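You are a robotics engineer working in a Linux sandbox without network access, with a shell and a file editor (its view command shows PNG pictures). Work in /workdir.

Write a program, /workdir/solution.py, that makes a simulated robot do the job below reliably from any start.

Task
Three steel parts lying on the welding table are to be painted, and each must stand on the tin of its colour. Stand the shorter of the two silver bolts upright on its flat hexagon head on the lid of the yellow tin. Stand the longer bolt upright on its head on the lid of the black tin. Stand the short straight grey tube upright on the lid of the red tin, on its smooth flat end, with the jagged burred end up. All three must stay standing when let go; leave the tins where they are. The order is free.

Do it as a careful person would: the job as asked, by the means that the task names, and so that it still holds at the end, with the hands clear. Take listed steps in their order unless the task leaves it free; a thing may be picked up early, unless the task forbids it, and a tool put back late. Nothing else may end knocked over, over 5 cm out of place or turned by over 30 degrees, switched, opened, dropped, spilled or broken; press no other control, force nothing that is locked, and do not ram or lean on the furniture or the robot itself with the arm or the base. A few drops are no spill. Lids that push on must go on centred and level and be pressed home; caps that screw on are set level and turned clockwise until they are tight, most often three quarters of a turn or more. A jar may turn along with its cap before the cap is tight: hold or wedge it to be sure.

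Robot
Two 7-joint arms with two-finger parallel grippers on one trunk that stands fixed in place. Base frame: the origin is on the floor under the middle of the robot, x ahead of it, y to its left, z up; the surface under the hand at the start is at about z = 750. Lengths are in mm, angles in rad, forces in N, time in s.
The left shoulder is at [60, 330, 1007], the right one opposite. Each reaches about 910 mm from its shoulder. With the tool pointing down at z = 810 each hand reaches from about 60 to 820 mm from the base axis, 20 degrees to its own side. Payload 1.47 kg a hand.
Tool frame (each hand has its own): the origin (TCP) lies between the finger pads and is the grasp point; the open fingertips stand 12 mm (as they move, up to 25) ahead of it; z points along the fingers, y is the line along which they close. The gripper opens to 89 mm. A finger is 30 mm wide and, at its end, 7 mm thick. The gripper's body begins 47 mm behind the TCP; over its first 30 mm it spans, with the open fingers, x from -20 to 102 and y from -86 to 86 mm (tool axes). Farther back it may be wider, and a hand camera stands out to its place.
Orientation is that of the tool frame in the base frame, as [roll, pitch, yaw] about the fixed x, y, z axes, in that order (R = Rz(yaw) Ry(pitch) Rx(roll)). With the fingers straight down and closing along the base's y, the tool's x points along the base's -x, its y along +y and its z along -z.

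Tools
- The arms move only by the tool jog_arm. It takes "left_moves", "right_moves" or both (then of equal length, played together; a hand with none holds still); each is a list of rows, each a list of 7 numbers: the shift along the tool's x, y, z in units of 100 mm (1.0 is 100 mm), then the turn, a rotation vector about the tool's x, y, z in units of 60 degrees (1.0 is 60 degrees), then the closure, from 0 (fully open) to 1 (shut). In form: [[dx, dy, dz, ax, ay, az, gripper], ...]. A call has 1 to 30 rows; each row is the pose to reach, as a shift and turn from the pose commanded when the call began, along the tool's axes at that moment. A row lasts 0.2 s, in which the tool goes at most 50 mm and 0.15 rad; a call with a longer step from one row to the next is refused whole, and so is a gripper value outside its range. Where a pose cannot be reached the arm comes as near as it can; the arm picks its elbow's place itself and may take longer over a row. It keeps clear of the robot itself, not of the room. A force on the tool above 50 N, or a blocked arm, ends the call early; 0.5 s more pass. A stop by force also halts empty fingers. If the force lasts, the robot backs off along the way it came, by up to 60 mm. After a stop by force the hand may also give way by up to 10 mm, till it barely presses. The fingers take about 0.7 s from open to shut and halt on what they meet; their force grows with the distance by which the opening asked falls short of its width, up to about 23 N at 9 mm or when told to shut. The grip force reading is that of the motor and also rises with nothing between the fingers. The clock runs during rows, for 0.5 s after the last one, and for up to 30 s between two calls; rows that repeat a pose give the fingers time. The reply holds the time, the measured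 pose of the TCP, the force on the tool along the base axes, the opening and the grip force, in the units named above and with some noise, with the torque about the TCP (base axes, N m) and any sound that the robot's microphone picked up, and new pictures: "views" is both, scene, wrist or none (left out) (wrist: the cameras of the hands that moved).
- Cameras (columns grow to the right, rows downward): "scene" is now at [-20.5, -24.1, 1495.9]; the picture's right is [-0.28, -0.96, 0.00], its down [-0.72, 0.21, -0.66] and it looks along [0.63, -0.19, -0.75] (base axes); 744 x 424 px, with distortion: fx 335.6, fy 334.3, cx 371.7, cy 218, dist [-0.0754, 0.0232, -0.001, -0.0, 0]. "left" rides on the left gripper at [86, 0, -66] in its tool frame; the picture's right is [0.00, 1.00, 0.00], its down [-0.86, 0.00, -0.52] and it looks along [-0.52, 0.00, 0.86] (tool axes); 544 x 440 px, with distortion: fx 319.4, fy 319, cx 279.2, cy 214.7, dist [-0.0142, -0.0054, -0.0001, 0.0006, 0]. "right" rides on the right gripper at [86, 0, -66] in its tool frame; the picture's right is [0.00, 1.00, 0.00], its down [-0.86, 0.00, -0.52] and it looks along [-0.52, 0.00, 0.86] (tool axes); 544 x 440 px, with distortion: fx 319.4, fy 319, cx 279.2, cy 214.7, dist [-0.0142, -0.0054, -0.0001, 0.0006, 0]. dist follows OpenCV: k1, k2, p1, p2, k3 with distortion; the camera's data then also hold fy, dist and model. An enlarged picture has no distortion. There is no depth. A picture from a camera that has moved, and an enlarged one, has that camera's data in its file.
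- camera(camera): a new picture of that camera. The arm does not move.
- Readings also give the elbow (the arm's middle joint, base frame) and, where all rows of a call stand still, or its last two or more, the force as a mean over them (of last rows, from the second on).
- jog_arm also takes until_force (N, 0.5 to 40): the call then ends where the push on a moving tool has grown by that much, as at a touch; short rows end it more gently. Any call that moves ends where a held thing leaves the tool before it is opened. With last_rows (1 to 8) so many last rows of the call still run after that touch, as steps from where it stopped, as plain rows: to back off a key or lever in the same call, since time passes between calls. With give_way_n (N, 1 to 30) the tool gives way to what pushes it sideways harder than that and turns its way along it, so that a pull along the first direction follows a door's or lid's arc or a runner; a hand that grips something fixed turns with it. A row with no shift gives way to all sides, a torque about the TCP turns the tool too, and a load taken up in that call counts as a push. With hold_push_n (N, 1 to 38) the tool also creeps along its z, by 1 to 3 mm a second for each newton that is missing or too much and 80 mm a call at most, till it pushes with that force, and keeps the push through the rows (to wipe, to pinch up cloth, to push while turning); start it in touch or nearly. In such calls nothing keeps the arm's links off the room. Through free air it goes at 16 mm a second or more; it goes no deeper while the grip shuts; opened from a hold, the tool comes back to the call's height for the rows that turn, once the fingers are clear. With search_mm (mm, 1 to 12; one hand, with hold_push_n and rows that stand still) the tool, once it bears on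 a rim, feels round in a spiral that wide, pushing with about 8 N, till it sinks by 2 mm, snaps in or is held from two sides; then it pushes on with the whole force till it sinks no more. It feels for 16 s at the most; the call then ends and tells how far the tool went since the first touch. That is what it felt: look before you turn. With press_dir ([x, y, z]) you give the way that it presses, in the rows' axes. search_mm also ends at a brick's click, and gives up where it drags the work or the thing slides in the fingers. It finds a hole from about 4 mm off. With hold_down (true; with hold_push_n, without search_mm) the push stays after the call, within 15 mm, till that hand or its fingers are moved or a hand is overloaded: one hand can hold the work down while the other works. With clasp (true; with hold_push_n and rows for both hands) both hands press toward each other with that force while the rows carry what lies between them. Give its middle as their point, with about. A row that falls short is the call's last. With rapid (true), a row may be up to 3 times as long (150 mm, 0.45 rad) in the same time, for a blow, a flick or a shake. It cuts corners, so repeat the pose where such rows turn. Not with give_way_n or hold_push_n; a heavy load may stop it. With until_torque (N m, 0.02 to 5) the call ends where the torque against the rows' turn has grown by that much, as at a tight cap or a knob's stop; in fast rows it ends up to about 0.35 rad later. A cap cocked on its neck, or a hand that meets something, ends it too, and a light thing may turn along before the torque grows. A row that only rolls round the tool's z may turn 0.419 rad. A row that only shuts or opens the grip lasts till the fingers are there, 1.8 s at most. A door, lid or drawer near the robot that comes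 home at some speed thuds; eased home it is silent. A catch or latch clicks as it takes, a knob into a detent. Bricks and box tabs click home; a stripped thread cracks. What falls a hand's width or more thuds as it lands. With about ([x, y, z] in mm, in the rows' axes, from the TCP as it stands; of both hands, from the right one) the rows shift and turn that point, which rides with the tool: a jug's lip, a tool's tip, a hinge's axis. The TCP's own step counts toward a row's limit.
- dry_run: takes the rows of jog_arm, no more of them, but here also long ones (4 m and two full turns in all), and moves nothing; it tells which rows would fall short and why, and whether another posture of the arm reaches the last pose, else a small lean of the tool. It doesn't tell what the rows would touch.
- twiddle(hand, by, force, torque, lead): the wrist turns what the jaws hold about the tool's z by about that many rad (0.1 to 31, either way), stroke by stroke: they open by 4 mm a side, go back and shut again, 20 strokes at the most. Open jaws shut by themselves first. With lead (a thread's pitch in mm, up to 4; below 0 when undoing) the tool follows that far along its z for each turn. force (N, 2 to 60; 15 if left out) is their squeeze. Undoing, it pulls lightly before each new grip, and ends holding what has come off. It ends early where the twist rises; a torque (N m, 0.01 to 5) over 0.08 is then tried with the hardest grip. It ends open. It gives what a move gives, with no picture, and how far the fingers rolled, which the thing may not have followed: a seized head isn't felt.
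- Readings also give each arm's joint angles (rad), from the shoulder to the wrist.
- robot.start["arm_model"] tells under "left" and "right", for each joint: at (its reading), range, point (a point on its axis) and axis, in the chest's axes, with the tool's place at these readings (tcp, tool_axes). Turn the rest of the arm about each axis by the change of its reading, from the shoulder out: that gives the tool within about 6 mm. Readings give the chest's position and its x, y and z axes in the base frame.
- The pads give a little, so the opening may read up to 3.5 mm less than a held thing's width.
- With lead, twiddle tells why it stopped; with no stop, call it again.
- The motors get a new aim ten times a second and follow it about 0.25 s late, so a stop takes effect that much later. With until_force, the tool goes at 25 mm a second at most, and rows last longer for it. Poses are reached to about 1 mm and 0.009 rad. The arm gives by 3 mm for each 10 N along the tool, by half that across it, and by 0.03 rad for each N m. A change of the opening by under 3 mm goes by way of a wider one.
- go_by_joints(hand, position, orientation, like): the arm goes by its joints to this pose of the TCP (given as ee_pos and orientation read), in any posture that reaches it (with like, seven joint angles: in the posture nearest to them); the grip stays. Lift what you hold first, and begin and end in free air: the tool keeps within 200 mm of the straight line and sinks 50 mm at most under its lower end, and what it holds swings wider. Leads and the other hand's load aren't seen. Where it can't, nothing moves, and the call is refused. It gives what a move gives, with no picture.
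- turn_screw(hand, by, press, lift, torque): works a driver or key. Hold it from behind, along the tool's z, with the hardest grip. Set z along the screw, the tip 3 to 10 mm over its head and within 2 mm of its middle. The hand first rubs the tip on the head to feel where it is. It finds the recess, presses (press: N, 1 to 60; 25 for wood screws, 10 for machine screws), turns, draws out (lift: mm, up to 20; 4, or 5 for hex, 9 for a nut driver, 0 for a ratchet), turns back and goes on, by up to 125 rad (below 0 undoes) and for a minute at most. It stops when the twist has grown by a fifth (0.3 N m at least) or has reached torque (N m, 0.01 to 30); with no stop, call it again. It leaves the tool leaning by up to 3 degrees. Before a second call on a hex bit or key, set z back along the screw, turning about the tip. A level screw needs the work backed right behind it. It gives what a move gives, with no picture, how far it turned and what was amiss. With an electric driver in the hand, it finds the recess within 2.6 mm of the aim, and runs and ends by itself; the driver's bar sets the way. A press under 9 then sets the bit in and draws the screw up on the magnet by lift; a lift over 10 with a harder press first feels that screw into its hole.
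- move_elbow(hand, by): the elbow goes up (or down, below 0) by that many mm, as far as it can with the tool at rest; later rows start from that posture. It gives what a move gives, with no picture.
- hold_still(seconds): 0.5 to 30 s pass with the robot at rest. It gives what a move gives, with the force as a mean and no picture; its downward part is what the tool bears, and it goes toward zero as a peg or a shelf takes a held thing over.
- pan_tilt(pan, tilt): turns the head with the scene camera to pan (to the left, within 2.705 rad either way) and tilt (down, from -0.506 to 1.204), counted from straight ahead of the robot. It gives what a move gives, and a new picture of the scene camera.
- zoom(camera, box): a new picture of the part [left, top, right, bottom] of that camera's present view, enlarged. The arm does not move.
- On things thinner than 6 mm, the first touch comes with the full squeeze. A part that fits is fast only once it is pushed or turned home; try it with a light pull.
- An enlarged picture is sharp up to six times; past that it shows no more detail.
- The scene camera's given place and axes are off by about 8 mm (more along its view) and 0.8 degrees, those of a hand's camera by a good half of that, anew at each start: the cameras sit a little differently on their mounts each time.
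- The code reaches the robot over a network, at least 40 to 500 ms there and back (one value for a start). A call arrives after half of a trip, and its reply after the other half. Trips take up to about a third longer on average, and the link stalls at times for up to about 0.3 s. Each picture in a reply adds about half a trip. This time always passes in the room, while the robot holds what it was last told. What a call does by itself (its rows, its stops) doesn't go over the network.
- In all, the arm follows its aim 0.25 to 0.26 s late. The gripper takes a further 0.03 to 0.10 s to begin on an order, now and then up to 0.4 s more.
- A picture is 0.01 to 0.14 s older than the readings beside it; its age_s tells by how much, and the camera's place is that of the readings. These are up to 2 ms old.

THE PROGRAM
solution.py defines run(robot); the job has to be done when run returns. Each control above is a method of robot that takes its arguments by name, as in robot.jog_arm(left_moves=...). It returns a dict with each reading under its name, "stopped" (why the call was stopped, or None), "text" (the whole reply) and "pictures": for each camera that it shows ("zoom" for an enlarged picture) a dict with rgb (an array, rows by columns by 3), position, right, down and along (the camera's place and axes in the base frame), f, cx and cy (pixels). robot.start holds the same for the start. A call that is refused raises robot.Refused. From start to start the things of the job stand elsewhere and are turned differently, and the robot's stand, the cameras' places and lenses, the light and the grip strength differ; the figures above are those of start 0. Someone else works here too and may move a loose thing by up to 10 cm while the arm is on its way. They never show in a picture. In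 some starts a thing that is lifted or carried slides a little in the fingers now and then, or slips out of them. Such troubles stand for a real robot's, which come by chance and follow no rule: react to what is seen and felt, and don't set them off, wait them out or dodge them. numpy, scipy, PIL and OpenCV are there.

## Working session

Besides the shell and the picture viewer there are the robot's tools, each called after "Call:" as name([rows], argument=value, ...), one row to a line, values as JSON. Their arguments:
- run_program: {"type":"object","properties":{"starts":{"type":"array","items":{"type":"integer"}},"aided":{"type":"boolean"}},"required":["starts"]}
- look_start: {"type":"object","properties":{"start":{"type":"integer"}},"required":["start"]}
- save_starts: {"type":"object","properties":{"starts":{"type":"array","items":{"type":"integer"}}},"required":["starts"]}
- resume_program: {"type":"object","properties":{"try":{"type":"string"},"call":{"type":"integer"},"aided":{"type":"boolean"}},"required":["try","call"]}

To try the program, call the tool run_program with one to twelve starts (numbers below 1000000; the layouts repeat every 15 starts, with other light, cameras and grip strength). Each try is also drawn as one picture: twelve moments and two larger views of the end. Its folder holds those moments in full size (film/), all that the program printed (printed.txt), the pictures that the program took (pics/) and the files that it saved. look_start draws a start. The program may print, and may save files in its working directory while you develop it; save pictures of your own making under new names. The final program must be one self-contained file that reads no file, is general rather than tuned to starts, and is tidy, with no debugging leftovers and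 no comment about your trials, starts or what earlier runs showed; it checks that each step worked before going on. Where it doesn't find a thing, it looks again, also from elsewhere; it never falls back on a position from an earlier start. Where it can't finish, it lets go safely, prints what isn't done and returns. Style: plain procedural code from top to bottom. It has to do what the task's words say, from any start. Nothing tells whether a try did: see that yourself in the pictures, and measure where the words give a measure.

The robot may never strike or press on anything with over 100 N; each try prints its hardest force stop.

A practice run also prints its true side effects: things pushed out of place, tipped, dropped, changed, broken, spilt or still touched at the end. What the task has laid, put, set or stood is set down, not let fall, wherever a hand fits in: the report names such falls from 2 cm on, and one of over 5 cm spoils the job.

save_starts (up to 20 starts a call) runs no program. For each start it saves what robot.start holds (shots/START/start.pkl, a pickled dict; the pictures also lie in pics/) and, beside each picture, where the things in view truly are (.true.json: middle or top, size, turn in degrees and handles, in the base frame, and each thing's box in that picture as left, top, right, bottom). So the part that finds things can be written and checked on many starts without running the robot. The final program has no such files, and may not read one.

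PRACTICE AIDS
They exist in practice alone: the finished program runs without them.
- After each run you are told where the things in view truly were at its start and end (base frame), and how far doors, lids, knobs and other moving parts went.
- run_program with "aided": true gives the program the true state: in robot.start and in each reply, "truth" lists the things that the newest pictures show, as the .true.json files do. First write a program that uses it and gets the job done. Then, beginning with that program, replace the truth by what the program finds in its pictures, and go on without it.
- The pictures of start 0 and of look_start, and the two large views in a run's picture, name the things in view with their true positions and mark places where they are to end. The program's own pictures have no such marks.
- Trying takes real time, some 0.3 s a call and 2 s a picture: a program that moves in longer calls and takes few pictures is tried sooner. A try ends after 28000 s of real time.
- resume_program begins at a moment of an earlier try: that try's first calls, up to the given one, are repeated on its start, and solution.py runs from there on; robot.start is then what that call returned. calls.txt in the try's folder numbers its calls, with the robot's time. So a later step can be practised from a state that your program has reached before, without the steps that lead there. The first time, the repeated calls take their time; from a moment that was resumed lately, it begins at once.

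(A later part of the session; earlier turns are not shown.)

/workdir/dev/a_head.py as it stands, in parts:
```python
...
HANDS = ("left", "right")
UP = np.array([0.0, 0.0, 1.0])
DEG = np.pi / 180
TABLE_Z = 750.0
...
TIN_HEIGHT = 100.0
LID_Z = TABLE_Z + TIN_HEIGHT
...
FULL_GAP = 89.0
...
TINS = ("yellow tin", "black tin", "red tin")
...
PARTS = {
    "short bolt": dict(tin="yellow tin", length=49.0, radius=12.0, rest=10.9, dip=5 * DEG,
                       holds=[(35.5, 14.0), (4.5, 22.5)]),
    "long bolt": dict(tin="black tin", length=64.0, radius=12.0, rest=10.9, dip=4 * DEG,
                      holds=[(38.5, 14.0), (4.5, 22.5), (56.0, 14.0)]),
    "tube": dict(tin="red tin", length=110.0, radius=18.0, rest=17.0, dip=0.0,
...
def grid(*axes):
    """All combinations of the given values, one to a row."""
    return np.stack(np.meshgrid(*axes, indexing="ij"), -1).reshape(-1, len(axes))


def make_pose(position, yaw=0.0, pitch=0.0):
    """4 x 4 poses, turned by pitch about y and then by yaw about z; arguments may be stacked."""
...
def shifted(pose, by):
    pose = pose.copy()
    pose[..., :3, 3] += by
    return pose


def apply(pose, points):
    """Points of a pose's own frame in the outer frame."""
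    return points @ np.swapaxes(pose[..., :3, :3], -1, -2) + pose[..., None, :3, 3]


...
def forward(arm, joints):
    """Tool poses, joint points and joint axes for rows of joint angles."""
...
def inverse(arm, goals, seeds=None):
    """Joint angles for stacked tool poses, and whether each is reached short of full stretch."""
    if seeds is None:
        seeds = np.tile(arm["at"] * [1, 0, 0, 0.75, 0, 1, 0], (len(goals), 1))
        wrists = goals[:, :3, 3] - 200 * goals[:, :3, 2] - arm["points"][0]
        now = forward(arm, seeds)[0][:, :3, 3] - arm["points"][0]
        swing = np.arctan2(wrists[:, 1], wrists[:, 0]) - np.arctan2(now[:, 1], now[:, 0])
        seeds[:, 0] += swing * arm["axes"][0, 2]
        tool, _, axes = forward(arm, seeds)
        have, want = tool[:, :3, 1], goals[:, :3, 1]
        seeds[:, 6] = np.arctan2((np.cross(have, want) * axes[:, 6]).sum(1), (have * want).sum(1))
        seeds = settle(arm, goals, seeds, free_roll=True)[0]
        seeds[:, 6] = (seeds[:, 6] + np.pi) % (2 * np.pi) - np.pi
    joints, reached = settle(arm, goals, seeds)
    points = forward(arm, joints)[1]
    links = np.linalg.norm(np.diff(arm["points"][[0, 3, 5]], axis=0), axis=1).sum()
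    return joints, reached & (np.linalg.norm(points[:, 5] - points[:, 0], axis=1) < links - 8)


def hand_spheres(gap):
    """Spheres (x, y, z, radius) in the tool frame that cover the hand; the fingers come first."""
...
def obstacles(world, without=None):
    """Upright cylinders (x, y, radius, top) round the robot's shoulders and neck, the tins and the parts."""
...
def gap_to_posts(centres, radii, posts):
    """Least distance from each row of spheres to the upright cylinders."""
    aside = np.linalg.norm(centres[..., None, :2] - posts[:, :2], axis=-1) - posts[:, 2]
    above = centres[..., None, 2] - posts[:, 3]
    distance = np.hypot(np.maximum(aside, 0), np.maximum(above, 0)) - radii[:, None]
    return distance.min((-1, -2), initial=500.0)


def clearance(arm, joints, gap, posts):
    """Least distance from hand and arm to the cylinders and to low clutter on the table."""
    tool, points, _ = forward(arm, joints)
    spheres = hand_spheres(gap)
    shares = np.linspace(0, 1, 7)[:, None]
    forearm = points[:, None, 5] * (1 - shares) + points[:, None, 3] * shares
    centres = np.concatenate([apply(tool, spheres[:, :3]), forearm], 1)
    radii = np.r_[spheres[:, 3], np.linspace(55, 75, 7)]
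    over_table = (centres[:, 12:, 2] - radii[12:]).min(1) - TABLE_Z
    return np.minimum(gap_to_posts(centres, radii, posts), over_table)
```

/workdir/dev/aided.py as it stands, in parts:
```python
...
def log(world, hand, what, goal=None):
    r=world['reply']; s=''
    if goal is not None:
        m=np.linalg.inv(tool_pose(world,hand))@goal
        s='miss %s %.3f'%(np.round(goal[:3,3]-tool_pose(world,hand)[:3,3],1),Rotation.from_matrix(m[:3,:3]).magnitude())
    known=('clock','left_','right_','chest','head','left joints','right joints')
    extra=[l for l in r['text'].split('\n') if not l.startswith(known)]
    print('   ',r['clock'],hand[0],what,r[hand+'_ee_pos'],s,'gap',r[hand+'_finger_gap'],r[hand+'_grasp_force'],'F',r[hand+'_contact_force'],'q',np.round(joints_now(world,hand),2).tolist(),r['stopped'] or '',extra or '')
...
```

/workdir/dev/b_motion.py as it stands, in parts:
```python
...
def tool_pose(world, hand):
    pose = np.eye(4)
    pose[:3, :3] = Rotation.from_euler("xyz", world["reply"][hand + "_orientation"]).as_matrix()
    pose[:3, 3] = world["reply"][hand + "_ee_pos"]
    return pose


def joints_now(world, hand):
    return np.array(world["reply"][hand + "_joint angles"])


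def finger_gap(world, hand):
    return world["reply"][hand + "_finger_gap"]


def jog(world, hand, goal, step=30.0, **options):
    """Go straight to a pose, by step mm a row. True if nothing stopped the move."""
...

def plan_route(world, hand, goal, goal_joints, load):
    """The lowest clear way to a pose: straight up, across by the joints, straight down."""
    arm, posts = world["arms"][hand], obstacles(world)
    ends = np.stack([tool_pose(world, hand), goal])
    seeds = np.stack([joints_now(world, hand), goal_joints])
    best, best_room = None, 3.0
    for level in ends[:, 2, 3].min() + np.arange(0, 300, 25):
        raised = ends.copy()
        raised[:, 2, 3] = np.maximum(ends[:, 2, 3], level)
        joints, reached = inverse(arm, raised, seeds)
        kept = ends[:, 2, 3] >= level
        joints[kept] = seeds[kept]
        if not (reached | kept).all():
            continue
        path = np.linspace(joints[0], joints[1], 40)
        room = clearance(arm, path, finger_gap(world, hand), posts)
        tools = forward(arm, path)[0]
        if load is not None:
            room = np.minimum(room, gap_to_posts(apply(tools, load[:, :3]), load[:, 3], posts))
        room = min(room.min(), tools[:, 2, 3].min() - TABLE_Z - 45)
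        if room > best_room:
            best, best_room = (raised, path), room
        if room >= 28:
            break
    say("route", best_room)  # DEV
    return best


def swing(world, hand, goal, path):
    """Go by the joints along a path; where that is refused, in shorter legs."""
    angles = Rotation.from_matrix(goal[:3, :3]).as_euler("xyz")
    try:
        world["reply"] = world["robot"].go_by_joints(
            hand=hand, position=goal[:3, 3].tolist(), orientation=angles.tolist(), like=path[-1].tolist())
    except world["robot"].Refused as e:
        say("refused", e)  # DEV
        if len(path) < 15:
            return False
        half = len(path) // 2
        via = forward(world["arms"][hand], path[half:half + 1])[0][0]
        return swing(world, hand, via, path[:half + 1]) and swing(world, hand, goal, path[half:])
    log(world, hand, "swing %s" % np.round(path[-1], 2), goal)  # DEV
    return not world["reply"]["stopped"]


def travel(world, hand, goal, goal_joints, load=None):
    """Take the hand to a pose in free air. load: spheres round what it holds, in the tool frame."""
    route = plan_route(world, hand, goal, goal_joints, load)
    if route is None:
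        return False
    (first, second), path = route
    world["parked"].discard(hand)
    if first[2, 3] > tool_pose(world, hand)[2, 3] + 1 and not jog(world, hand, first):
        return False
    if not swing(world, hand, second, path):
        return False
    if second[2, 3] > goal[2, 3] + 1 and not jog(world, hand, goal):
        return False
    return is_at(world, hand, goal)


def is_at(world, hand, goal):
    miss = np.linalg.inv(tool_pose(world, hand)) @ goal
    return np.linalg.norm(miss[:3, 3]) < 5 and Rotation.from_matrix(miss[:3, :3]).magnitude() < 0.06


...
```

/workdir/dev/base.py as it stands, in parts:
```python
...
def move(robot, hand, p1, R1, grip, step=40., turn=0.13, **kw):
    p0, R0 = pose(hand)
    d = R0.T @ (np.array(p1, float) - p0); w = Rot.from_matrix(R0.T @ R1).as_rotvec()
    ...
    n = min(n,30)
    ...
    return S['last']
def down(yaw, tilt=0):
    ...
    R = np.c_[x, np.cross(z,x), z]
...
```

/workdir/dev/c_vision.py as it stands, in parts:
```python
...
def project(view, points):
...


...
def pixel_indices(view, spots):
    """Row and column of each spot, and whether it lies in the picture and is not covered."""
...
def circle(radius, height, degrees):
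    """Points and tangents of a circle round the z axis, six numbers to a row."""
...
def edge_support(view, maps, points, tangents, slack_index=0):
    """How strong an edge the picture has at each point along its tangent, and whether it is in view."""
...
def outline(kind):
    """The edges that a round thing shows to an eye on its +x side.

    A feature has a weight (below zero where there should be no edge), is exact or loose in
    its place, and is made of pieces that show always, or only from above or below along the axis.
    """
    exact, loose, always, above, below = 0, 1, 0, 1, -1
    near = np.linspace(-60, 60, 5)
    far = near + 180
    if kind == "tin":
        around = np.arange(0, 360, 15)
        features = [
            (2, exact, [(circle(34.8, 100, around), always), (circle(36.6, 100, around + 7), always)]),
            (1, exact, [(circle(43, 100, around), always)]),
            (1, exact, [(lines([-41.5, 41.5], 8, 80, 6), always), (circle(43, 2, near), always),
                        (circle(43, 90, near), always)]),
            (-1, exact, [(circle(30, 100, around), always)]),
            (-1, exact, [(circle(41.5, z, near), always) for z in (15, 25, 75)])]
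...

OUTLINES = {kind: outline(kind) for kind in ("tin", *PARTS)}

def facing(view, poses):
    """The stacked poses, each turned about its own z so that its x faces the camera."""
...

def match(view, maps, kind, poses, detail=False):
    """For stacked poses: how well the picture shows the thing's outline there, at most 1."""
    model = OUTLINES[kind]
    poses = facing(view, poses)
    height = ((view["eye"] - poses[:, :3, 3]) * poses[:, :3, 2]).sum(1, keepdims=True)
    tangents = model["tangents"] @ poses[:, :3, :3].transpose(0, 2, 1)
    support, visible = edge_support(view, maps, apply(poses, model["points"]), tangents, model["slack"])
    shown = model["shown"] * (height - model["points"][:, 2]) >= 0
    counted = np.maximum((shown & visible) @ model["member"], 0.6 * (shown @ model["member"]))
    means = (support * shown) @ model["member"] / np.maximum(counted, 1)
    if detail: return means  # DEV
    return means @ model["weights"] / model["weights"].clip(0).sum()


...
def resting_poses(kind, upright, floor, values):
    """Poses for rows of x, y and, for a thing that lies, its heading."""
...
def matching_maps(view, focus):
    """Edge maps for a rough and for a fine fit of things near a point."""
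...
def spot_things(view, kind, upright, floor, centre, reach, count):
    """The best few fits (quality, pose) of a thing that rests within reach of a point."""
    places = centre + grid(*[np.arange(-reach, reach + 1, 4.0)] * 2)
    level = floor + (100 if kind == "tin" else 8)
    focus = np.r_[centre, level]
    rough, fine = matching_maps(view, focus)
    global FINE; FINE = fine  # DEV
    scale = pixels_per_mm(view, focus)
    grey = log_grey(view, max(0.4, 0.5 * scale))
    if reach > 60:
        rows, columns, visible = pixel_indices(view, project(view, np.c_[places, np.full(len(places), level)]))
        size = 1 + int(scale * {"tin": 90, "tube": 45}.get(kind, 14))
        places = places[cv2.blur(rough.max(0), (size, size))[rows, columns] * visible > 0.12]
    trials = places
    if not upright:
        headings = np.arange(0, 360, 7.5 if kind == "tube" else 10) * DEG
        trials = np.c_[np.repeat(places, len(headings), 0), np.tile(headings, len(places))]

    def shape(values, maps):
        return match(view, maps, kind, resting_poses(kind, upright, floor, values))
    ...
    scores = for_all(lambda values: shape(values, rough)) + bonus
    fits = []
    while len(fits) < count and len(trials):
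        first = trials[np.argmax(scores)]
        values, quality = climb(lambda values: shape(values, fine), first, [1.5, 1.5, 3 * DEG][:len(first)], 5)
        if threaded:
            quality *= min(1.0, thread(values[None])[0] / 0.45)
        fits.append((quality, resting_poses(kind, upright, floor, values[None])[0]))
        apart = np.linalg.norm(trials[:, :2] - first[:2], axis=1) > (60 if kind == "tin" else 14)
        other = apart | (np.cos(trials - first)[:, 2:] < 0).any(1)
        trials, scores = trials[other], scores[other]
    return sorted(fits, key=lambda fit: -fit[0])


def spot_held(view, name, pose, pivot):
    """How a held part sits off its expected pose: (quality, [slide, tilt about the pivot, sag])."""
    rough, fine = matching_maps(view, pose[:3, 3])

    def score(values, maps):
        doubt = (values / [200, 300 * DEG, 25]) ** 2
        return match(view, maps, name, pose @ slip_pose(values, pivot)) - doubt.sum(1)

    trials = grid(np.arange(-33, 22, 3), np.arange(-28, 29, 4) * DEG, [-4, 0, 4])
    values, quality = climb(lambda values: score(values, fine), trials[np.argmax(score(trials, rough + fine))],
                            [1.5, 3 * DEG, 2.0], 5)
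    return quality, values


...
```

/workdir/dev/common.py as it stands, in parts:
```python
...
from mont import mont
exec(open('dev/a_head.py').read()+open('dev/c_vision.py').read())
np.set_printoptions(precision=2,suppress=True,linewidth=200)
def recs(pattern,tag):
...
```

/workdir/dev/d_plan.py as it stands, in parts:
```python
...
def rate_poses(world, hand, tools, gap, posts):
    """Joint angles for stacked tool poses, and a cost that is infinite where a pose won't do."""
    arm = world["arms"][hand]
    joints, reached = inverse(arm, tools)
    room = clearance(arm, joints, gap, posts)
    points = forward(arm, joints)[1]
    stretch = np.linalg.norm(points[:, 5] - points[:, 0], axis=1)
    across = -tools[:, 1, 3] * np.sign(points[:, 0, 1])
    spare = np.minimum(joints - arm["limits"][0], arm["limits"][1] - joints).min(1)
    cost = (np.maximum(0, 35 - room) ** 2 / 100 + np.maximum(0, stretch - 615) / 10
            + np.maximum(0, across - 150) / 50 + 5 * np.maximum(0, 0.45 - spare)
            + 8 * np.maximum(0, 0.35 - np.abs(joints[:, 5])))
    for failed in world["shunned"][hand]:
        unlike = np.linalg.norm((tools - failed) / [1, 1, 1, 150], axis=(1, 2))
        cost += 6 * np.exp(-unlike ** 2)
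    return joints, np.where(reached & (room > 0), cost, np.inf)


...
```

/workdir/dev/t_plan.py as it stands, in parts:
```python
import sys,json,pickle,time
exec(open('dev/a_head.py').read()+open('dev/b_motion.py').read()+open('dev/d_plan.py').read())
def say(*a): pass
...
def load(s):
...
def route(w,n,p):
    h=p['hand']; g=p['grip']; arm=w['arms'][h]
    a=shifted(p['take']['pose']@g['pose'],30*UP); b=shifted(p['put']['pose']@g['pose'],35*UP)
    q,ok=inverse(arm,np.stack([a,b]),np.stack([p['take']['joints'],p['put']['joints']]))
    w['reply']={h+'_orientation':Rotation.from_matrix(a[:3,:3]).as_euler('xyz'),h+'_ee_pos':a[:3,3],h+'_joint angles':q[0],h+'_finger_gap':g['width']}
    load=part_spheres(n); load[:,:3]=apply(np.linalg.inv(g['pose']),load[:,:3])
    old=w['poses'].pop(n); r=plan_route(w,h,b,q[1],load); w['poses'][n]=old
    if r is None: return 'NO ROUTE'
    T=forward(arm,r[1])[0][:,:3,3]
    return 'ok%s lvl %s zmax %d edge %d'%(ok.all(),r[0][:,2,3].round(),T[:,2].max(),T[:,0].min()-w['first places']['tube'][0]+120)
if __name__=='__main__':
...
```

```bash
cd /workdir; python3 - <<'E'
s=open('dev/b_motion.py').read()
a=s.index('def plan_route'); b=s.index('def swing')
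s=s[:a]+'''def plan_route(world, hand, goal, goal_joints, load):
    """The lowest clear way to a pose: straight up, across by the joints, straight down."""
    arm, posts = world["arms"][hand], obstacles(world)
    ladders = []
    for end, seed in ((tool_pose(world, hand), joints_now(world, hand)), (goal, goal_joints)):
        rungs = np.array([shifted(end, height * UP) for height in range(0, 300, 20)])
        joints, reached = inverse(arm, rungs, np.tile(seed, (len(rungs), 1)))
        joints[0], reached[0] = seed, True
        ladders.append(list(zip(rungs[reached], joints[reached])))
    best, best_room = None, 0.0
    pairs = sorted(itertools.product(*ladders), key=lambda pair: sum((rung[2, 3] - TABLE_Z) ** 2 for rung, _ in pair))
    for (first, first_joints), (second, second_joints) in pairs:
        path = np.linspace(first_joints, second_joints, 40)
        room = clearance(arm, path, finger_gap(world, hand), posts)
        tools = forward(arm, path)[0]
        if load is not None:
            centres = apply(tools, load[:, :3])
            room = np.min([room, gap_to_posts(centres, load[:, 3], posts), centres[..., 2].min(1) - TABLE_Z - 15], 0)
        room = min(room.min(), tools[:, 2, 3].min() - TABLE_Z - 35)
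        if room > best_room + 1:
            best, best_room = (first, second, path), room
        if room >= 25:
            break
    say("route", round(best_room), best and (best[0][2, 3].round(), best[1][2, 3].round()))  # DEV
    return best


'''+s[b:]
a=s.index('def travel'); b=s.index('def is_at')
s=s[:a]+'''def travel(world, hand, goal, like, load=None):
    """Take the hand to a pose in free air, in a posture like the given one. load: spheres round what it holds."""
    route = plan_route(world, hand, goal, inverse(world["arms"][hand], goal[None], like[None])[0][0], load)
    if route is not None:
        first, second, path = route
        world["parked"].discard(hand)
        if (is_at(world, hand, first) or jog(world, hand, first)) and swing(world, hand, second, path):
            if not is_at(world, hand, goal):
                jog(world, hand, goal, step=20.0)
    return is_at(world, hand, goal)


'''+s[b:]
open('dev/b_motion.py','w').write(s)
s=open('dev/t_plan.py').read()
s=s.replace("30*UP); b","40*UP); b").replace("35*UP","40*UP").replace("forward(arm,r[1])","forward(arm,r[2])").replace("r[0][:,2,3].round()","(round(r[0][2,3]),round(r[1][2,3]-b[2,3]))")
open('dev/t_plan.py','w').write(s)
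E
export OMP_NUM_THREADS=1; (python3 dev/t_plan.py 0 1 2 3 4 5 6 7 > /tmp/a.txt 2>&1 & python3 dev/t_plan.py 8 9 10 11 12 13 14 > /tmp/b.txt 2>&1; wait); cat /tmp/a.txt /tmp/b.txt | sed -E 's/lean.*okTrue lvl//; s/edge.*//' | paste - - - -
```

```text
0 short r lay    (815, 0) zmax 815 	0 short r STAND  (958, 20) zmax 958 	0 tube  l STAND  (839, 20) zmax 976 	0 long  l lay    (815, 0) zmax 815 
0 long  l STAND  (878, 60) zmax 995 	1 long  r STAND  (839, 120) zmax 1054 	1 short r STAND  (859, 40) zmax 970 	1 tube  r STAND  (898, 60) zmax 1018 
2 short r lay    (815, 0) zmax 815 	2 short r STAND  (858, 40) zmax 972 	2 long  r lay    (815, 0) zmax 815 	2 long  r STAND  (858, 60) zmax 995 
2 tube  l STAND  (839, 20) zmax 976 	3 long  l lay    (899, 0) zmax 899 	3 long  l STAND  (918, 20) zmax 955 	3 short r lay    (815, 0) zmax 815 
3 short r STAND  (878, 40) zmax 972 	3 tube  r STAND  (918, 60) zmax 1018 	4 short r lay    (815, 0) zmax 815 	4 short r STAND  (878, 60) zmax 992 
4 long  r lay    (815, 0) zmax 815 	4 long  l STAND  (858, 0) zmax 935 	4 tube  l STAND  (858, 40) zmax 998 	5 short r lay    (815, 0) zmax 815 
5 short r STAND  (858, 60) zmax 992 	5 tube  r STAND  (978, 20) zmax 978 	5 long  r lay    (815, 0) zmax 815 	5 long  r STAND  (878, 20) zmax 955 
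6 long  l lay    (815, 0) zmax 815 	6 long  r STAND  (998, 60) zmax 998 	6 short l lay    (819, 0) zmax 819 	6 short l STAND  (878, 80) zmax 1012 
6 tube  l STAND  (898, 60) zmax 1018 	7 short r lay    (815, 0) zmax 815 	7 short r STAND  (878, 40) zmax 972 	7 long  r lay    (815, 0) zmax 815 
7 long  r STAND  (878, 20) zmax 955 	7 tube  l STAND  (838, 20) zmax 977 	8 long  l lay    (815, 0) zmax 815 	8 long  r STAND  (838, 60) zmax 995 
8 tube  l STAND  (878, 20) zmax 978 	8 short r STAND  (819, 20) zmax 950 	9 short l lay    (899, 0) zmax 899 	9 short r STAND  (938, 0) zmax 938 
9 long  r lay    (819, 0) zmax 819 	9 long  r STAND  (818, 60) zmax 995 	9 tube  r STAND  (978, 60) zmax 1018 	10 tube  r STAND  (918, 20) zmax 978 
10 short r STAND  (839, 40) zmax 971 	10 long  r lay    (815, 0) zmax 815 	10 long  r STAND  (838, 60) zmax 995 	11 short r STAND  (879, 20) zmax 951 
11 long  l STAND  (859, 40) zmax 973 	11 tube  r STAND  (898, 60) zmax 1018 	12 long  r STAND  (818, 120) zmax 1055 	12 tube  l lay    (818, 0) zmax 818 
12 tube  l STAND  (818, 40) zmax 998 	12 short l STAND  (859, 60) zmax 990 	13 short r lay    (815, 0) zmax 815 	13 short r STAND  (998, 60) zmax 998 
13 tube  r STAND  (818, 40) zmax 998 	13 long  r STAND  (859, 60) zmax 993 	14 long  l lay    (815, 0) zmax 815 	14 long  l STAND  (878, 60) zmax 995 
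14 tube  l STAND  (839, 20) zmax 976 	14 short l lay    (819, 0) zmax 819 	14 short l STAND  (858, 80) zmax 1012 	
```

```bash
cd /workdir; python3 - <<'E'
s=open('dev/a_head.py').read()
a=s.index('def clearance(')
s=s[:a]+'''def clearance(tools, points, gap, posts):
    """Least distance from hand and forearm to the cylinders and, the fingers apart, to the table."""
    spheres = hand_spheres(gap)
    shares = np.linspace(0, 1, 7)[:, None]
    forearm = points[:, None, 5] * (1 - shares) + points[:, None, 3] * shares
    centres = np.concatenate([apply(tools, spheres[:, :3]), forearm], 1)
    radii = np.r_[spheres[:, 3], np.linspace(55, 75, 7)]
    over_table = (centres[:, 10:, 2] - radii[10:]).min(1) - TABLE_Z
    return np.minimum(gap_to_posts(centres, radii, posts), over_table)
'''
open('dev/a_head.py','w').write(s)
s=open('dev/d_plan.py').read()
s=s.replace('''    room = clearance(arm, joints, gap, posts)
    points = forward(arm, joints)[1]
''','''    points = forward(arm, joints)[1]
    room = clearance(tools, points, gap, posts)
''')
open('dev/d_plan.py','w').write(s)
E
cat > dev/b_motion.py <<'E'


# ---------------------------------------------------------------- moving

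def tool_pose(world, hand):
    pose = np.eye(4)
    pose[:3, :3] = Rotation.from_euler("xyz", world["reply"][hand + "_orientation"]).as_matrix()
    pose[:3, 3] = world["reply"][hand + "_ee_pos"]
    return pose


def joints_now(world, hand):
    return np.array(world["reply"][hand + "_joint angles"])


def finger_gap(world, hand):
    return world["reply"][hand + "_finger_gap"]


def is_at(world, hand, goal):
    miss = np.linalg.inv(tool_pose(world, hand)) @ goal
    return np.linalg.norm(miss[:3, 3]) < 5 and Rotation.from_matrix(miss[:3, :3]).magnitude() < 0.06


def follow(world, hand, poses, **options):
    """Take the tool through stacked poses, one to a row. True if nothing stopped the move."""
    for first in range(0, len(poses), 24):
        changes = np.linalg.inv(tool_pose(world, hand)) @ poses[first:first + 24]
        turns = Rotation.from_matrix(changes[:, :3, :3]).as_rotvec()
        rows = np.c_[changes[:, :3, 3] / 100, turns / (60 * DEG), np.full(len(turns), world["closure"][hand])]
        try:
            world["reply"] = world["robot"].jog_arm(**{hand + "_moves": rows.tolist()}, **options)
        except world["robot"].Refused:
            say("JOG REFUSED")  # DEV
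            return False
        log(world, hand, "jog %d" % len(rows), poses[first:first + 24][-1])  # DEV
        if world["reply"]["stopped"]:
            return False
    return True


def jog(world, hand, goal, step=25.0, **options):
    """Go straight to a pose, by step mm a row. True if nothing stopped the move."""
    start = tool_pose(world, hand)
    turn = Rotation.from_matrix(goal[:3, :3] @ start[:3, :3].T).as_rotvec()
    count = 2 + int(max(np.linalg.norm(goal[:3, 3] - start[:3, 3]) / step, np.linalg.norm(turn) / 0.12))
    poses = np.linspace(start, goal, count)
    poses[:, :3, :3] = Rotation.from_rotvec(np.linspace(0, turn, count)).as_matrix() @ start[:3, :3]
    return follow(world, hand, poses[1:], **options)


def nudge(world, hand, by, step=15.0, **options):
    return jog(world, hand, shifted(tool_pose(world, hand), by), step, **options)


def touch_down(world, hand, depth):
    """Sink slowly by up to depth mm. True if the move ended early, as at a touch."""
    return not nudge(world, hand, -depth * UP, step=0.8, until_force=3.0)


def set_fingers(world, hand, *gaps):
    """Take the fingers through the given openings, with the tool at rest."""
    rows = [[0.0] * 6 + [float(np.clip(1 - gap / FULL_GAP, 0, 1))] for gap in gaps]
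    if rows[-1][6] != world["closure"][hand]:
        world["closure"][hand] = rows[-1][6]
        world["reply"] = world["robot"].jog_arm(**{hand + "_moves": rows + rows[-1:]})
        log(world, hand, "fingers")  # DEV


def plan_route(world, hand, goal, like, load, straight):
    """The lowest clear way across, from over the tool to over the goal, as tool poses and joint angles.

    The joints turn evenly on the way; if straight, the tool is also kept on a straight line.
    """
    arm, posts = world["arms"][hand], obstacles(world)
    ladders = []
    for end, joints in ((tool_pose(world, hand), joints_now(world, hand)),
                        (goal, inverse(arm, goal[None], like[None])[0][0])):
        rungs = np.array([shifted(end, height * UP) for height in range(20, 300, 20)])
        raised, reached = inverse(arm, rungs, np.tile(joints, (len(rungs), 1)))
        ladders.append([(end, joints), *zip(rungs[reached], raised[reached])])
    best, best_room = None, 0.0
    pairs = sorted(itertools.product(*ladders), key=lambda pair: sum((rung[2, 3] - TABLE_Z) ** 4 for rung, _ in pair))
    for (first, first_joints), (last, last_joints) in pairs:
        tools = forward(arm, np.linspace(first_joints, last_joints, 11))[0]
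        count = 2 + int(10 * np.linalg.norm(np.diff(tools, axis=0) / [0.17, 0.17, 0.17, 30], axis=(1, 2)).max())
        path = np.linspace(first_joints, last_joints, count)
        tools, points, _ = forward(arm, path)
        bow = straight * (np.linspace(first[:3, 3], last[:3, 3], count) - tools[:, :3, 3])
        tools = np.array([first, *shifted(tools, bow)[1:-1], last])
        room = min(clearance(tools, points + bow[:, None], finger_gap(world, hand), posts).min(),
                   tools[:, 2, 3].min() - TABLE_Z - 35)
        if load is not None:
            centres = apply(tools, load[:, :3])
            room = min(room, gap_to_posts(centres, load[:, 3], posts).min(), centres[..., 2].min() - TABLE_Z - 15)
        if room > best_room + 1:
            best, best_room = (tools, path), room
        if room >= 24:
            break
    say("route", round(best_room), best and best[0][[0, -1], 2, 3].round())  # DEV
    return best


def swing(world, hand, tools, path):
    """Go by the joints along a route; where that is refused, in shorter legs."""
    angles = Rotation.from_matrix(tools[-1, :3, :3]).as_euler("xyz")
    try:
        world["reply"] = world["robot"].go_by_joints(
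            hand=hand, position=tools[-1, :3, 3].tolist(), orientation=angles.tolist(), like=path[-1].tolist())
    except world["robot"].Refused:
        say("SWING REFUSED", np.round(path[-1] - path[0], 1))  # DEV
        half = len(path) // 2
        return (half > 4 and swing(world, hand, tools[:half + 1], path[:half + 1])
                and swing(world, hand, tools[half:], path[half:]))
    log(world, hand, "swing %.2f" % np.abs(path[-1] - joints_now(world, hand)).max(), tools[-1])  # DEV
    return not world["reply"]["stopped"]


def travel(world, hand, goal, like, load=None, straight=False):
    """Take the hand to a pose in free air, in a posture like the given one. load: spheres round what it holds."""
    route = plan_route(world, hand, goal, like, load, straight)
    if route is None:
        return False
    tools, path = route
    world["parked"].discard(hand)
    return ((is_at(world, hand, tools[0]) or jog(world, hand, tools[0]))
            and (follow(world, hand, tools[1:]) if straight else swing(world, hand, tools, path))
            and is_at(world, hand, tools[-1])
            and (is_at(world, hand, goal) or jog(world, hand, goal, step=15.0))
            and is_at(world, hand, goal))


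def park(world, hand):
    """Take a hand to its own side, out of the way of the other arm and of the head's view."""
    arm = world["arms"][hand]
    shoulder = arm["points"][0]
    goals = make_pose([shoulder[0] + 320, shoulder[1] * 1.3, LID_Z + 220], np.arange(0, 360, 20) * DEG, np.pi)
    for _ in range(3):
        if hand in world["parked"]:
            return
        joints, reached = inverse(arm, goals)
        best = np.argmin(np.abs(joints[:, 6] - 0.6 * joints_now(world, hand)[6]) + 100 * ~reached)
        if travel(world, hand, goals[best], joints[best]):
            world["parked"].add(hand)
        else:
            nudge(world, hand, 50 * UP, until_force=8.0)


def make_way_for(world, hand):
    park(world, HANDS[1 - HANDS.index(hand)])
E
python3 - <<'E'
s=open('dev/t_plan.py').read()
s=s.replace("plan_route(w,h,b,q[1],load)","plan_route(w,h,b,q[1],load,True)").replace("T=forward(arm,r[2])[0][:,:3,3]","T=r[0][:,:3,3]; qq,okk=inverse(arm,*r)")
s=s.replace("(round(r[0][2,3]),round(r[1][2,3]-b[2,3]))","(round(T[0,2]),round(T[-1,2]-b[2,3]),len(T),int((~okk).sum()),round(float(np.abs(np.diff(qq,axis=0)).max()),2),round(float(qq[:,5].min()),2))")
open('dev/t_plan.py','w').write(s)
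E
export OMP_NUM_THREADS=1; (python3 dev/t_plan.py 0 1 2 3 4 5 6 7 > /tmp/a.txt 2>&1 & python3 dev/t_plan.py 8 9 10 11 12 13 14 > /tmp/b.txt 2>&1; wait); cat /tmp/a.txt /tmp/b.txt | grep -v ' lay  .*, 0, [0-9]*, 0, 0.[01]' | sed -E 's/STAND.*okTrue lvl//; s/zmax.*//' | paste - - - 
```

```text
0 short r  (898, 0, 41, 0, 0.12, 0.58) 	0 tube  l  (919, 0, 29, 0, 0.1, 0.27) 	0 long  l  (858, 20, 22, 6, 0.09, 1.22) 
1 long  r  (899, 0, 27, 0, 0.06, 0.59) 	1 short r  (899, 0, 22, 0, 0.1, 1.53) 	1 tube  r  (938, 0, 24, 0, 0.1, 0.77) 
2 short r  (898, 0, 23, 0, 0.08, 0.57) 	2 long  r  (858, 20, 23, 14, 0.24, 1.24) 	2 tube  l  (919, 0, 27, 0, 0.08, 0.29) 
3 long  l  (918, 0, 23, 0, 0.09, 0.45) 	3 short r  (858, 20, 23, 8, 0.08, 1.47) 	3 tube  r  (938, 0, 23, 0, 0.11, 0.75) 
4 short r  (898, 0, 23, 0, 0.07, 0.42) 	4 long  l  (898, 0, 32, 0, 0.13, 0.71) 	4 tube  l  (858, 20, 32, 0, 0.11, 0.23) 
5 short r  (838, 20, 22, 9, 0.16, 1.12) 	5 tube  r  (938, 0, 27, 0, 0.07, 0.46) 	5 long  r  (818, 20, 29, 0, 0.06, 0.52) 
6 long  r  (898, 0, 22, 0, 0.08, 0.47) 	6 short l  (858, 20, 21, 0, 0.09, 0.64) 	6 tube  l  (838, 20, 35, 0, 0.1, 0.37) 
7 short r  (898, 0, 23, 0, 0.08, 0.48) 	7 long  r  (898, 0, 28, 0, 0.07, 0.48) 	7 tube  l  (918, 0, 27, 0, 0.1, 0.23) 
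8 long  r  (818, 20, 21, 4, 0.08, 0.96) 	8 tube  l  (818, 20, 28, 0, 0.12, 0.4) 	8 short r  (899, 0, 27, 0, 0.08, 0.7) 
9 short r  (918, 0, 25, 0, 0.1, 0.47) 	9 long  r  (838, 20, 28, 0, 0.11, 0.83) 	9 tube  r  (938, 0, 23, 0, 0.1, 0.94) 
10 tube  r  (938, 0, 33, 0, 0.06, 0.53) 	10 short r  (899, 0, 24, 0, 0.08, 0.91) 	10 long  r  (898, 0, 21, 0, 0.08, 1.21) 
11 short r  (899, 0, 29, 0, 0.07, 0.44) 	11 long  l  (899, 0, 22, 11, 0.18, 1.17) 	11 tube  r  (878, 20, 25, 0, 0.09, 0.83) 
12 long  r  (898, 0, 25, 0, 0.06, 0.9) 	12 tube  l  (818, 20, 32, 0, 0.09, 0.89) 	12 short l  (839, 20, 21, 3, 0.09, 1.25) 
13 short r  (918, 0, 23, 0, 0.09, 0.78) 	13 tube  r  (838, 20, 29, 0, 0.07, 0.47) 	13 long  r  (839, 20, 22, 0, 0.1, 1.74) 
14 long  l  (898, 0, 22, 0, 0.07, 0.39) 	14 tube  l  (919, 0, 28, 0, 0.09, 0.28) 	14 short l  (858, 20, 22, 9, 0.13, 0.95) 
```

```bash
cd /workdir; python3 - <<'E'
s=open('dev/b_motion.py').read()
s=s.replace("bow = straight * (np.linspace(first[:3, 3], last[:3, 3], count) - tools[:, :3, 3])","bow = straight * np.maximum(np.linspace(first[2, 3], last[2, 3], count) - tools[:, 2, 3], 0)[:, None] * UP")
open('dev/b_motion.py','w').write(s)
E
export OMP_NUM_THREADS=1; (python3 dev/t_plan.py 0 1 2 3 4 5 6 7 > /tmp/a.txt 2>&1 & python3 dev/t_plan.py 8 9 10 11 12 13 14 > /tmp/b.txt 2>&1; wait); cat /tmp/a.txt /tmp/b.txt | grep -v ' lay  .*, 0, [0-9]*, 0, 0.[01]' | sed -E 's/STAND.*okTrue lvl//; s/zmax.*//' | paste - - - 
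```

```text
0 short r  (918, 0, 41, 0, 0.11, 0.58) 	0 tube  l  (899, 0, 29, 0, 0.08, 0.24) 	0 long  l  (898, 0, 21, 0, 0.08, 1.19) 
1 long  r  (899, 20, 26, 0, 0.07, 0.61) 	1 short r  (899, 0, 22, 0, 0.09, 1.53) 	1 tube  r  (838, 20, 25, 0, 0.1, 0.8) 
2 short r  (878, 0, 23, 0, 0.07, 0.57) 	2 long  r  (898, 0, 22, 0, 0.08, 1.21) 	2 tube  l  (919, 0, 27, 0, 0.08, 0.3) 
3 long  l  (898, 0, 23, 0, 0.09, 0.45) 	3 short r  (898, 0, 23, 0, 0.07, 1.44) 	3 tube  r  (858, 20, 24, 0, 0.1, 0.68) 
4 short r  (898, 0, 23, 0, 0.07, 0.42) 	4 long  l  (858, 0, 32, 0, 0.12, 0.69) 	4 tube  l  (918, 0, 27, 0, 0.11, 0.18) 
5 short r  (898, 0, 21, 0, 0.08, 1.09) 	5 tube  r  (938, 0, 27, 0, 0.07, 0.46) 	5 long  r  (838, 0, 30, 0, 0.06, 0.49) 
6 long  r  (938, 0, 23, 0, 0.08, 0.47) 	6 short l  (838, 20, 22, 0, 0.09, 0.64) 	6 tube  l  (858, 20, 34, 0, 0.09, 0.35) 
7 short r  (878, 0, 23, 0, 0.08, 0.48) 	7 long  r  (858, 0, 28, 0, 0.07, 0.48) 	7 tube  l  (918, 0, 27, 0, 0.1, 0.23) 
8 long  r  (898, 0, 21, 0, 0.08, 0.93) 	8 tube  l  (918, 0, 27, 0, 0.09, 0.34) 	8 short r  (859, 0, 27, 0, 0.07, 0.7) 
9 short r  (918, 0, 25, 0, 0.1, 0.47) 	9 long  r  (898, 0, 25, 0, 0.09, 0.88) 	9 tube  r  (938, 0, 23, 0, 0.09, 0.94) 
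10 tube  r  (898, 0, 33, 0, 0.06, 0.53) 	10 short r  (899, 0, 24, 0, 0.08, 0.91) 	10 long  r  (898, 0, 21, 0, 0.08, 1.21) 
11 short r  (899, 0, 29, 0, 0.07, 0.44) 	11 long  l  (899, 0, 22, 0, 0.08, 1.17) 	11 tube  r  (858, 20, 25, 0, 0.09, 0.83) 
12 long  r  (918, 0, 25, 0, 0.06, 0.9) 	12 tube  l  (898, 0, 31, 0, 0.07, 0.9) 	12 short l  (899, 0, 21, 0, 0.08, 1.24) 
13 short r  (938, 0, 23, 0, 0.09, 0.78) 	13 tube  r  (918, 0, 29, 0, 0.07, 0.44) 	13 long  r  (899, 0, 21, 0, 0.1, 1.75) 
14 long  l  (818, 20, 23, 0, 0.07, 0.43) 	14 tube  l  (899, 0, 28, 0, 0.08, 0.24) 	14 short l  (898, 0, 21, 0, 0.09, 0.92) 
```

```bash
cd /workdir; python3 - <<'E'
s=open('dev/b_motion.py').read()
s=s.replace("The joints turn evenly on the way; if straight, the tool is also kept on a straight line.","The joints turn evenly on the way; if steady, the tool is also kept from sagging.")
s=s.replace("load, straight)","load, steady)").replace("straight=False","steady=False").replace("if straight else","if steady else")
s=s.replace("bow = straight * ","sag = steady * ").replace("shifted(tools, bow)","shifted(tools, sag)").replace("bow[:, None]","sag[:, None]")
open('dev/b_motion.py','w').write(s)

s=open('dev/c_vision.py').read()
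a=s.index('def spot_held')
s=s[:a]+'''def name_tin(view, pose):
    """Which tin stands there, by the paint under its rim; None if the picture doesn't tell."""
    wall = np.vstack([circle(41.5, z, np.linspace(-60, 60, 16))[:, :3] for z in (64, 70, 76, 81)])
    rows, columns, visible = pixel_indices(view, project(view, apply(facing(view, pose[None])[0], wall)))
    paint = view["rgb"][rows, columns] / (np.median(view["rgb"][view["open"] > 0], 0) + 1)
    red, green, blue = paint.T
    yellow = np.minimum(red, green) > 1.8 * blue
    reddish = ~yellow & (red > 1.45 * np.maximum(green, blue))
    black = ~yellow & ~reddish & (paint.max(1) < 0.8)
    shares = (np.array([yellow, black, reddish]) & visible).mean(1)
    global RGB; RGB = (shares.round(2), np.median(paint, 0).round(2))  # DEV
    return TINS[np.argmax(shares)] if shares.max() > 0.4 else None
'''
s=s.replace('''    height = ((view["eye"] - poses[:, :3, 3]) * poses[:, :3, 2]).sum(1, keepdims=True)
    tangents = model["tangents"] @ poses[:, :3, :3].transpose(0, 2, 1)
    support, visible = edge_support(view, maps, apply(poses, model["points"]), tangents, model["slack"])
    shown = model["shown"] * (height - model["points"][:, 2]) >= 0
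''','''    eyes = (view["eye"] - poses[:, None, :3, 3]) @ poses[:, :3, :3]
    points = model["points"].copy()
    flanks = points[:, 0] == 0
    nearness = (points[flanks, 1] / max(np.median(eyes[..., 0]), 80.0)) ** 2
    points[flanks, 1] /= np.sqrt(1 - nearness)
    tangents = model["tangents"] @ poses[:, :3, :3].transpose(0, 2, 1)
    support, visible = edge_support(view, maps, apply(poses, points), tangents, model["slack"])
    shown = model["shown"] * (eyes[..., 2] - points[:, 2]) >= 0
''')
s=s.replace("    global FINE; FINE = fine  # DEV\n","")
s=s.replace("def match(view, maps, kind, poses, detail=False):","def match(view, maps, kind, poses):").replace("    if detail: return means  # DEV\n","    global MEANS; MEANS = means  # DEV\n")
s=s.replace('if kind == "tin":','if kind in TINS:').replace('for kind in ("tin", *PARTS)','for kind in (*TINS, *PARTS)').replace('(100 if kind == "tin" else 8)','(TIN_HEIGHT if kind in TINS else 8)')
s=s.replace('{"tin": 90, "tube": 45}.get(kind, 14)','(90 if kind in TINS else 45 if kind == "tube" else 14)').replace('60 if kind == "tin" else 14','60 if kind in TINS else 14')
import re
s=re.sub(r'\bkind\b','name',s)
open('dev/c_vision.py','w').write(s)
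E
cat > dev/t_lid.py <<'E'
exec(open('dev/common.py').read())
line=''
for r,v in recs('00[34]*','^(over|down)'):
    k,n=r['tag'].split(' ',1)
    g=r['grip']; direct=-g[2,2]>0.5 and g[2,0]<0
    if not direct or r['gap']<10 or r['tool'][2,3]<870: continue
    tin=PARTS[n]['tin']; c=np.array(r['truth'][tin.split()[0]]['centre'][:2])
    F=spot_things(v,tin,True,750.,c+[3,5],60,3)
    rough,fine=matching_maps(v,np.r_[c,850]); P=c+grid(*[np.arange(-60,61,2.)]*2); S=match(v,fine,tin,resting_poses(tin,True,750.,P))
    match(v,fine,tin,F[0][1][None]); M=MEANS[0]
    print(r['id'],k,n[:5],[(round(float(q),2),*(p[:2,3]-c).round().tolist()) for q,p in F],'off>12: %.2f'%S[np.linalg.norm(P-c,axis=1)>12].max(),M)
for r,v in recs('00[34]*','wide'):
    F=spot_things(v,'red tin',True,750.,np.array([650,100.]),350,5)
    print(r['id'],[(round(float(q),2),name_tin(v,p),RGB[0].max(),RGB[1].tolist()) for q,p in F[:4]])
E
python3 dev/t_lid.py | sed 's/np.float64//g'
```

```text
003_start0:17 over short [(0.38, -1.0, -1.0), (0.16, 47.0, 45.0), (0.1, 60.0, -31.0)] off>12: 0.16 [0.59 0.31 0.3  0.25 0.04]
003_start0:18 down short [(0.36, -2.0, -0.0), (0.34, 51.0, 55.0), (0.31, -42.0, 60.0)] off>12: 0.34 [0.56 0.48 0.25 0.3  0.12]
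003_start0:24 over tube [(0.31, -3.0, 1.0), (0.19, 57.0, 54.0), (0.14, 69.0, -26.0)] off>12: 0.18 [0.56 0.14 0.   0.02 0.  ]
003_start0:25 down tube [(0.25, 54.0, 48.0), (0.21, -2.0, 2.0), (0.07, -18.0, 67.0)] off>12: 0.24 [0.38 0.45 0.01 0.24 0.  ]
003_start0:43 over long  [(0.44, -0.0, 0.0), (0.2, -48.0, -62.0), (0.08, 68.0, -52.0)] off>12: 0.18 [0.73 0.23 0.38 0.18 0.11]
003_start0:44 down long  [(0.43, -3.0, 1.0), (0.26, 64.0, 66.0), (0.25, 39.0, -61.0)] off>12: 0.29 [0.66 0.4  0.42 0.3  0.12]
004_start12:28 over long  [(0.55, -0.0, 1.0), (0.15, 48.0, -52.0), (0.14, 66.0, 27.0)] off>12: 0.21 [0.75 0.5  0.55 0.29 0.07]
004_start12:29 down long  [(0.49, -1.0, 0.0), (0.34, 58.0, -32.0), (0.28, 57.0, 52.0)] off>12: 0.31 [0.69 0.56 0.58 0.36 0.21]
004_start12:62 over short [(0.5, -1.0, 0.0), (0.16, 55.0, 41.0), (0.15, 68.0, -29.0)] off>12: 0.17 [0.73 0.46 0.31 0.23 0.01]
004_start12:63 down short [(0.43, 1.0, 0.0), (0.29, 62.0, -35.0), (0.28, 66.0, 31.0)] off>12: 0.27 [0.59 0.54 0.37 0.28 0.12]
004_start3:17 over long  [(0.48, -1.0, -0.0), (0.17, 58.0, 36.0), (0.11, 47.0, -55.0)] off>12: 0.19 [0.7  0.32 0.56 0.28 0.09]
004_start3:18 down long  [(0.44, -2.0, 4.0), (0.33, 64.0, -16.0), (0.29, 47.0, 61.0)] off>12: 0.30 [0.64 0.54 0.4  0.42 0.06]
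004_start3:31 over short [(0.39, 0.0, -1.0), (0.13, 60.0, 43.0), (0.1, -39.0, 58.0)] off>12: 0.13 [0.52 0.36 0.3  0.05 0.08]
004_start3:32 down short [(0.4, -2.0, -1.0), (0.27, 63.0, -59.0), (0.23, 68.0, 69.0)] off>12: 0.30 [0.59 0.52 0.33 0.27 0.15]
004_start3:44 over tube [(0.41, 0.0, -0.0), (0.1, 66.0, 26.0), (0.07, 52.0, -47.0)] off>12: 0.11 [0.7  0.25 0.   0.02 0.  ]
004_start3:45 down tube [(0.37, 1.0, 0.0), (0.2, 59.0, -40.0), (0.13, 46.0, 68.0)] off>12: 0.19 [0.49 0.33 0.27 0.07 0.05]
004_start4:17 over short [(0.46, -1.0, 0.0), (0.14, 61.0, 42.0), (0.09, 65.0, -35.0)] off>12: 0.18 [0.7  0.3  0.41 0.23 0.05]
004_start4:18 down short [(0.4, 1.0, 0.0), (0.32, 51.0, -30.0), (0.25, 66.0, 32.0)] off>12: 0.30 [0.62 0.44 0.41 0.33 0.17]
004_start4:31 over long  [(0.4, -0.0, 0.0), (0.17, 56.0, 65.0), (0.15, 69.0, -14.0)] off>12: 0.16 [0.63 0.21 0.42 0.2  0.11]
004_start4:32 down long  [(0.4, -1.0, 2.0), (0.28, 50.0, 61.0), (0.26, 49.0, -52.0)] off>12: 0.28 [0.62 0.32 0.51 0.31 0.15]
004_start4:38 over tube [(0.44, -1.0, -0.0), (0.17, 21.0, 65.0), (0.13, 65.0, 7.0)] off>12: 0.16 [0.69 0.41 0.   0.08 0.  ]
004_start4:39 down tube [(0.4, -3.0, 0.0), (0.16, 52.0, -41.0), (0.1, -38.0, 68.0)] off>12: 0.18 [0.47 0.44 0.36 0.12 0.06]
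004_start9:22 over short [(0.48, 1.0, -1.0), (0.12, 62.0, 23.0), (0.12, 64.0, -46.0)] off>12: 0.14 [0.69 0.31 0.4  0.14 0.03]
004_start9:23 down short [(0.36, 4.0, 0.0), (0.28, 63.0, 29.0), (0.26, 61.0, -44.0)] off>12: 0.28 [0.53 0.45 0.34 0.29 0.14]
004_start9:57 over tube [(0.43, 1.0, 1.0), (0.15, 39.0, 65.0), (0.07, 53.0, -59.0)] off>12: 0.13 [0.7  0.35 0.03 0.05 0.  ]
004_start9:58 down tube [(0.43, 1.0, 0.0), (0.1, 58.0, -56.0), (0.1, -28.0, 69.0)] off>12: 0.16 [0.56 0.31 0.41 0.04 0.1 ]
003_start0:4 [(0.53, 'black tin', (1.0), [0.42, 0.43, 0.43]), (0.47, 'red tin', (1.0), [0.93, 0.48, 0.39]), (0.46, 'yellow tin', (1.0), [1.55, 1.36, 0.32]), (0.36, None, (0.2), [0.83, 0.86, 0.86])]
003_start0:47 [(0.54, 'yellow tin', (1.0), [1.55, 1.34, 0.31]), (0.52, 'black tin', (1.0), [0.42, 0.43, 0.43]), (0.45, 'red tin', (1.0), [0.93, 0.47, 0.39]), (0.37, None, (0.08), [0.85, 0.87, 0.88])]
004_start12:4 [(0.61, 'black tin', (1.0), [0.4, 0.41, 0.4]), (0.55, 'red tin', (1.0), [0.78, 0.4, 0.33]), (0.54, 'yellow tin', (1.0), [1.53, 1.32, 0.3]), (0.35, None, (0.3), [0.84, 0.85, 0.84])]
004_start12:66 [(0.56, 'black tin', (1.0), [0.38, 0.39, 0.38]), (0.55, 'red tin', (1.0), [0.81, 0.4, 0.33]), (0.49, 'yellow tin', (1.0), [1.52, 1.28, 0.3]), (0.35, 'black tin', (0.45), [0.81, 0.82, 0.81])]
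004_start3:4 [(0.55, 'black tin', (1.0), [0.49, 0.52, 0.5]), (0.53, 'yellow tin', (1.0), [1.85, 1.62, 0.39]), (0.48, 'red tin', (1.0), [1.28, 0.66, 0.55]), (0.36, None, (0.05), [0.87, 0.88, 0.85])]
004_start3:48 [(0.55, 'black tin', (1.0), [0.48, 0.5, 0.48]), (0.5, 'yellow tin', (1.0), [1.85, 1.6, 0.38]), (0.41, 'red tin', (1.0), [1.25, 0.64, 0.53]), (0.37, None, (0.02), [0.91, 0.89, 0.86])]
004_start4:4 [(0.55, 'black tin', (1.0), [0.35, 0.36, 0.36]), (0.54, 'red tin', (1.0), [1.08, 0.57, 0.46]), (0.53, 'yellow tin', (1.0), [1.72, 1.52, 0.37]), (0.32, None, (0.3), [0.9, 0.92, 0.92])]
004_start4:42 [(0.52, 'yellow tin', (0.98), [1.71, 1.5, 0.36]), (0.44, 'red tin', (1.0), [1.08, 0.56, 0.46]), (0.4, 'black tin', (0.72), [0.43, 0.44, 0.44]), (0.33, None, (0.3), [0.88, 0.91, 0.91])]
004_start9:4 [(0.53, 'black tin', (1.0), [0.45, 0.47, 0.46]), (0.47, 'red tin', (1.0), [1.21, 0.62, 0.5]), (0.46, 'yellow tin', (1.0), [1.63, 1.38, 0.31]), (0.33, None, (0.0), [0.92, 0.95, 0.95])]
004_start9:61 [(0.53, 'black tin', (1.0), [0.44, 0.46, 0.45]), (0.45, 'yellow tin', (1.0), [1.67, 1.45, 0.31]), (0.42, 'red tin', (1.0), [1.21, 0.63, 0.51]), (0.34, None, (0.0), [0.93, 0.96, 0.97])]
```

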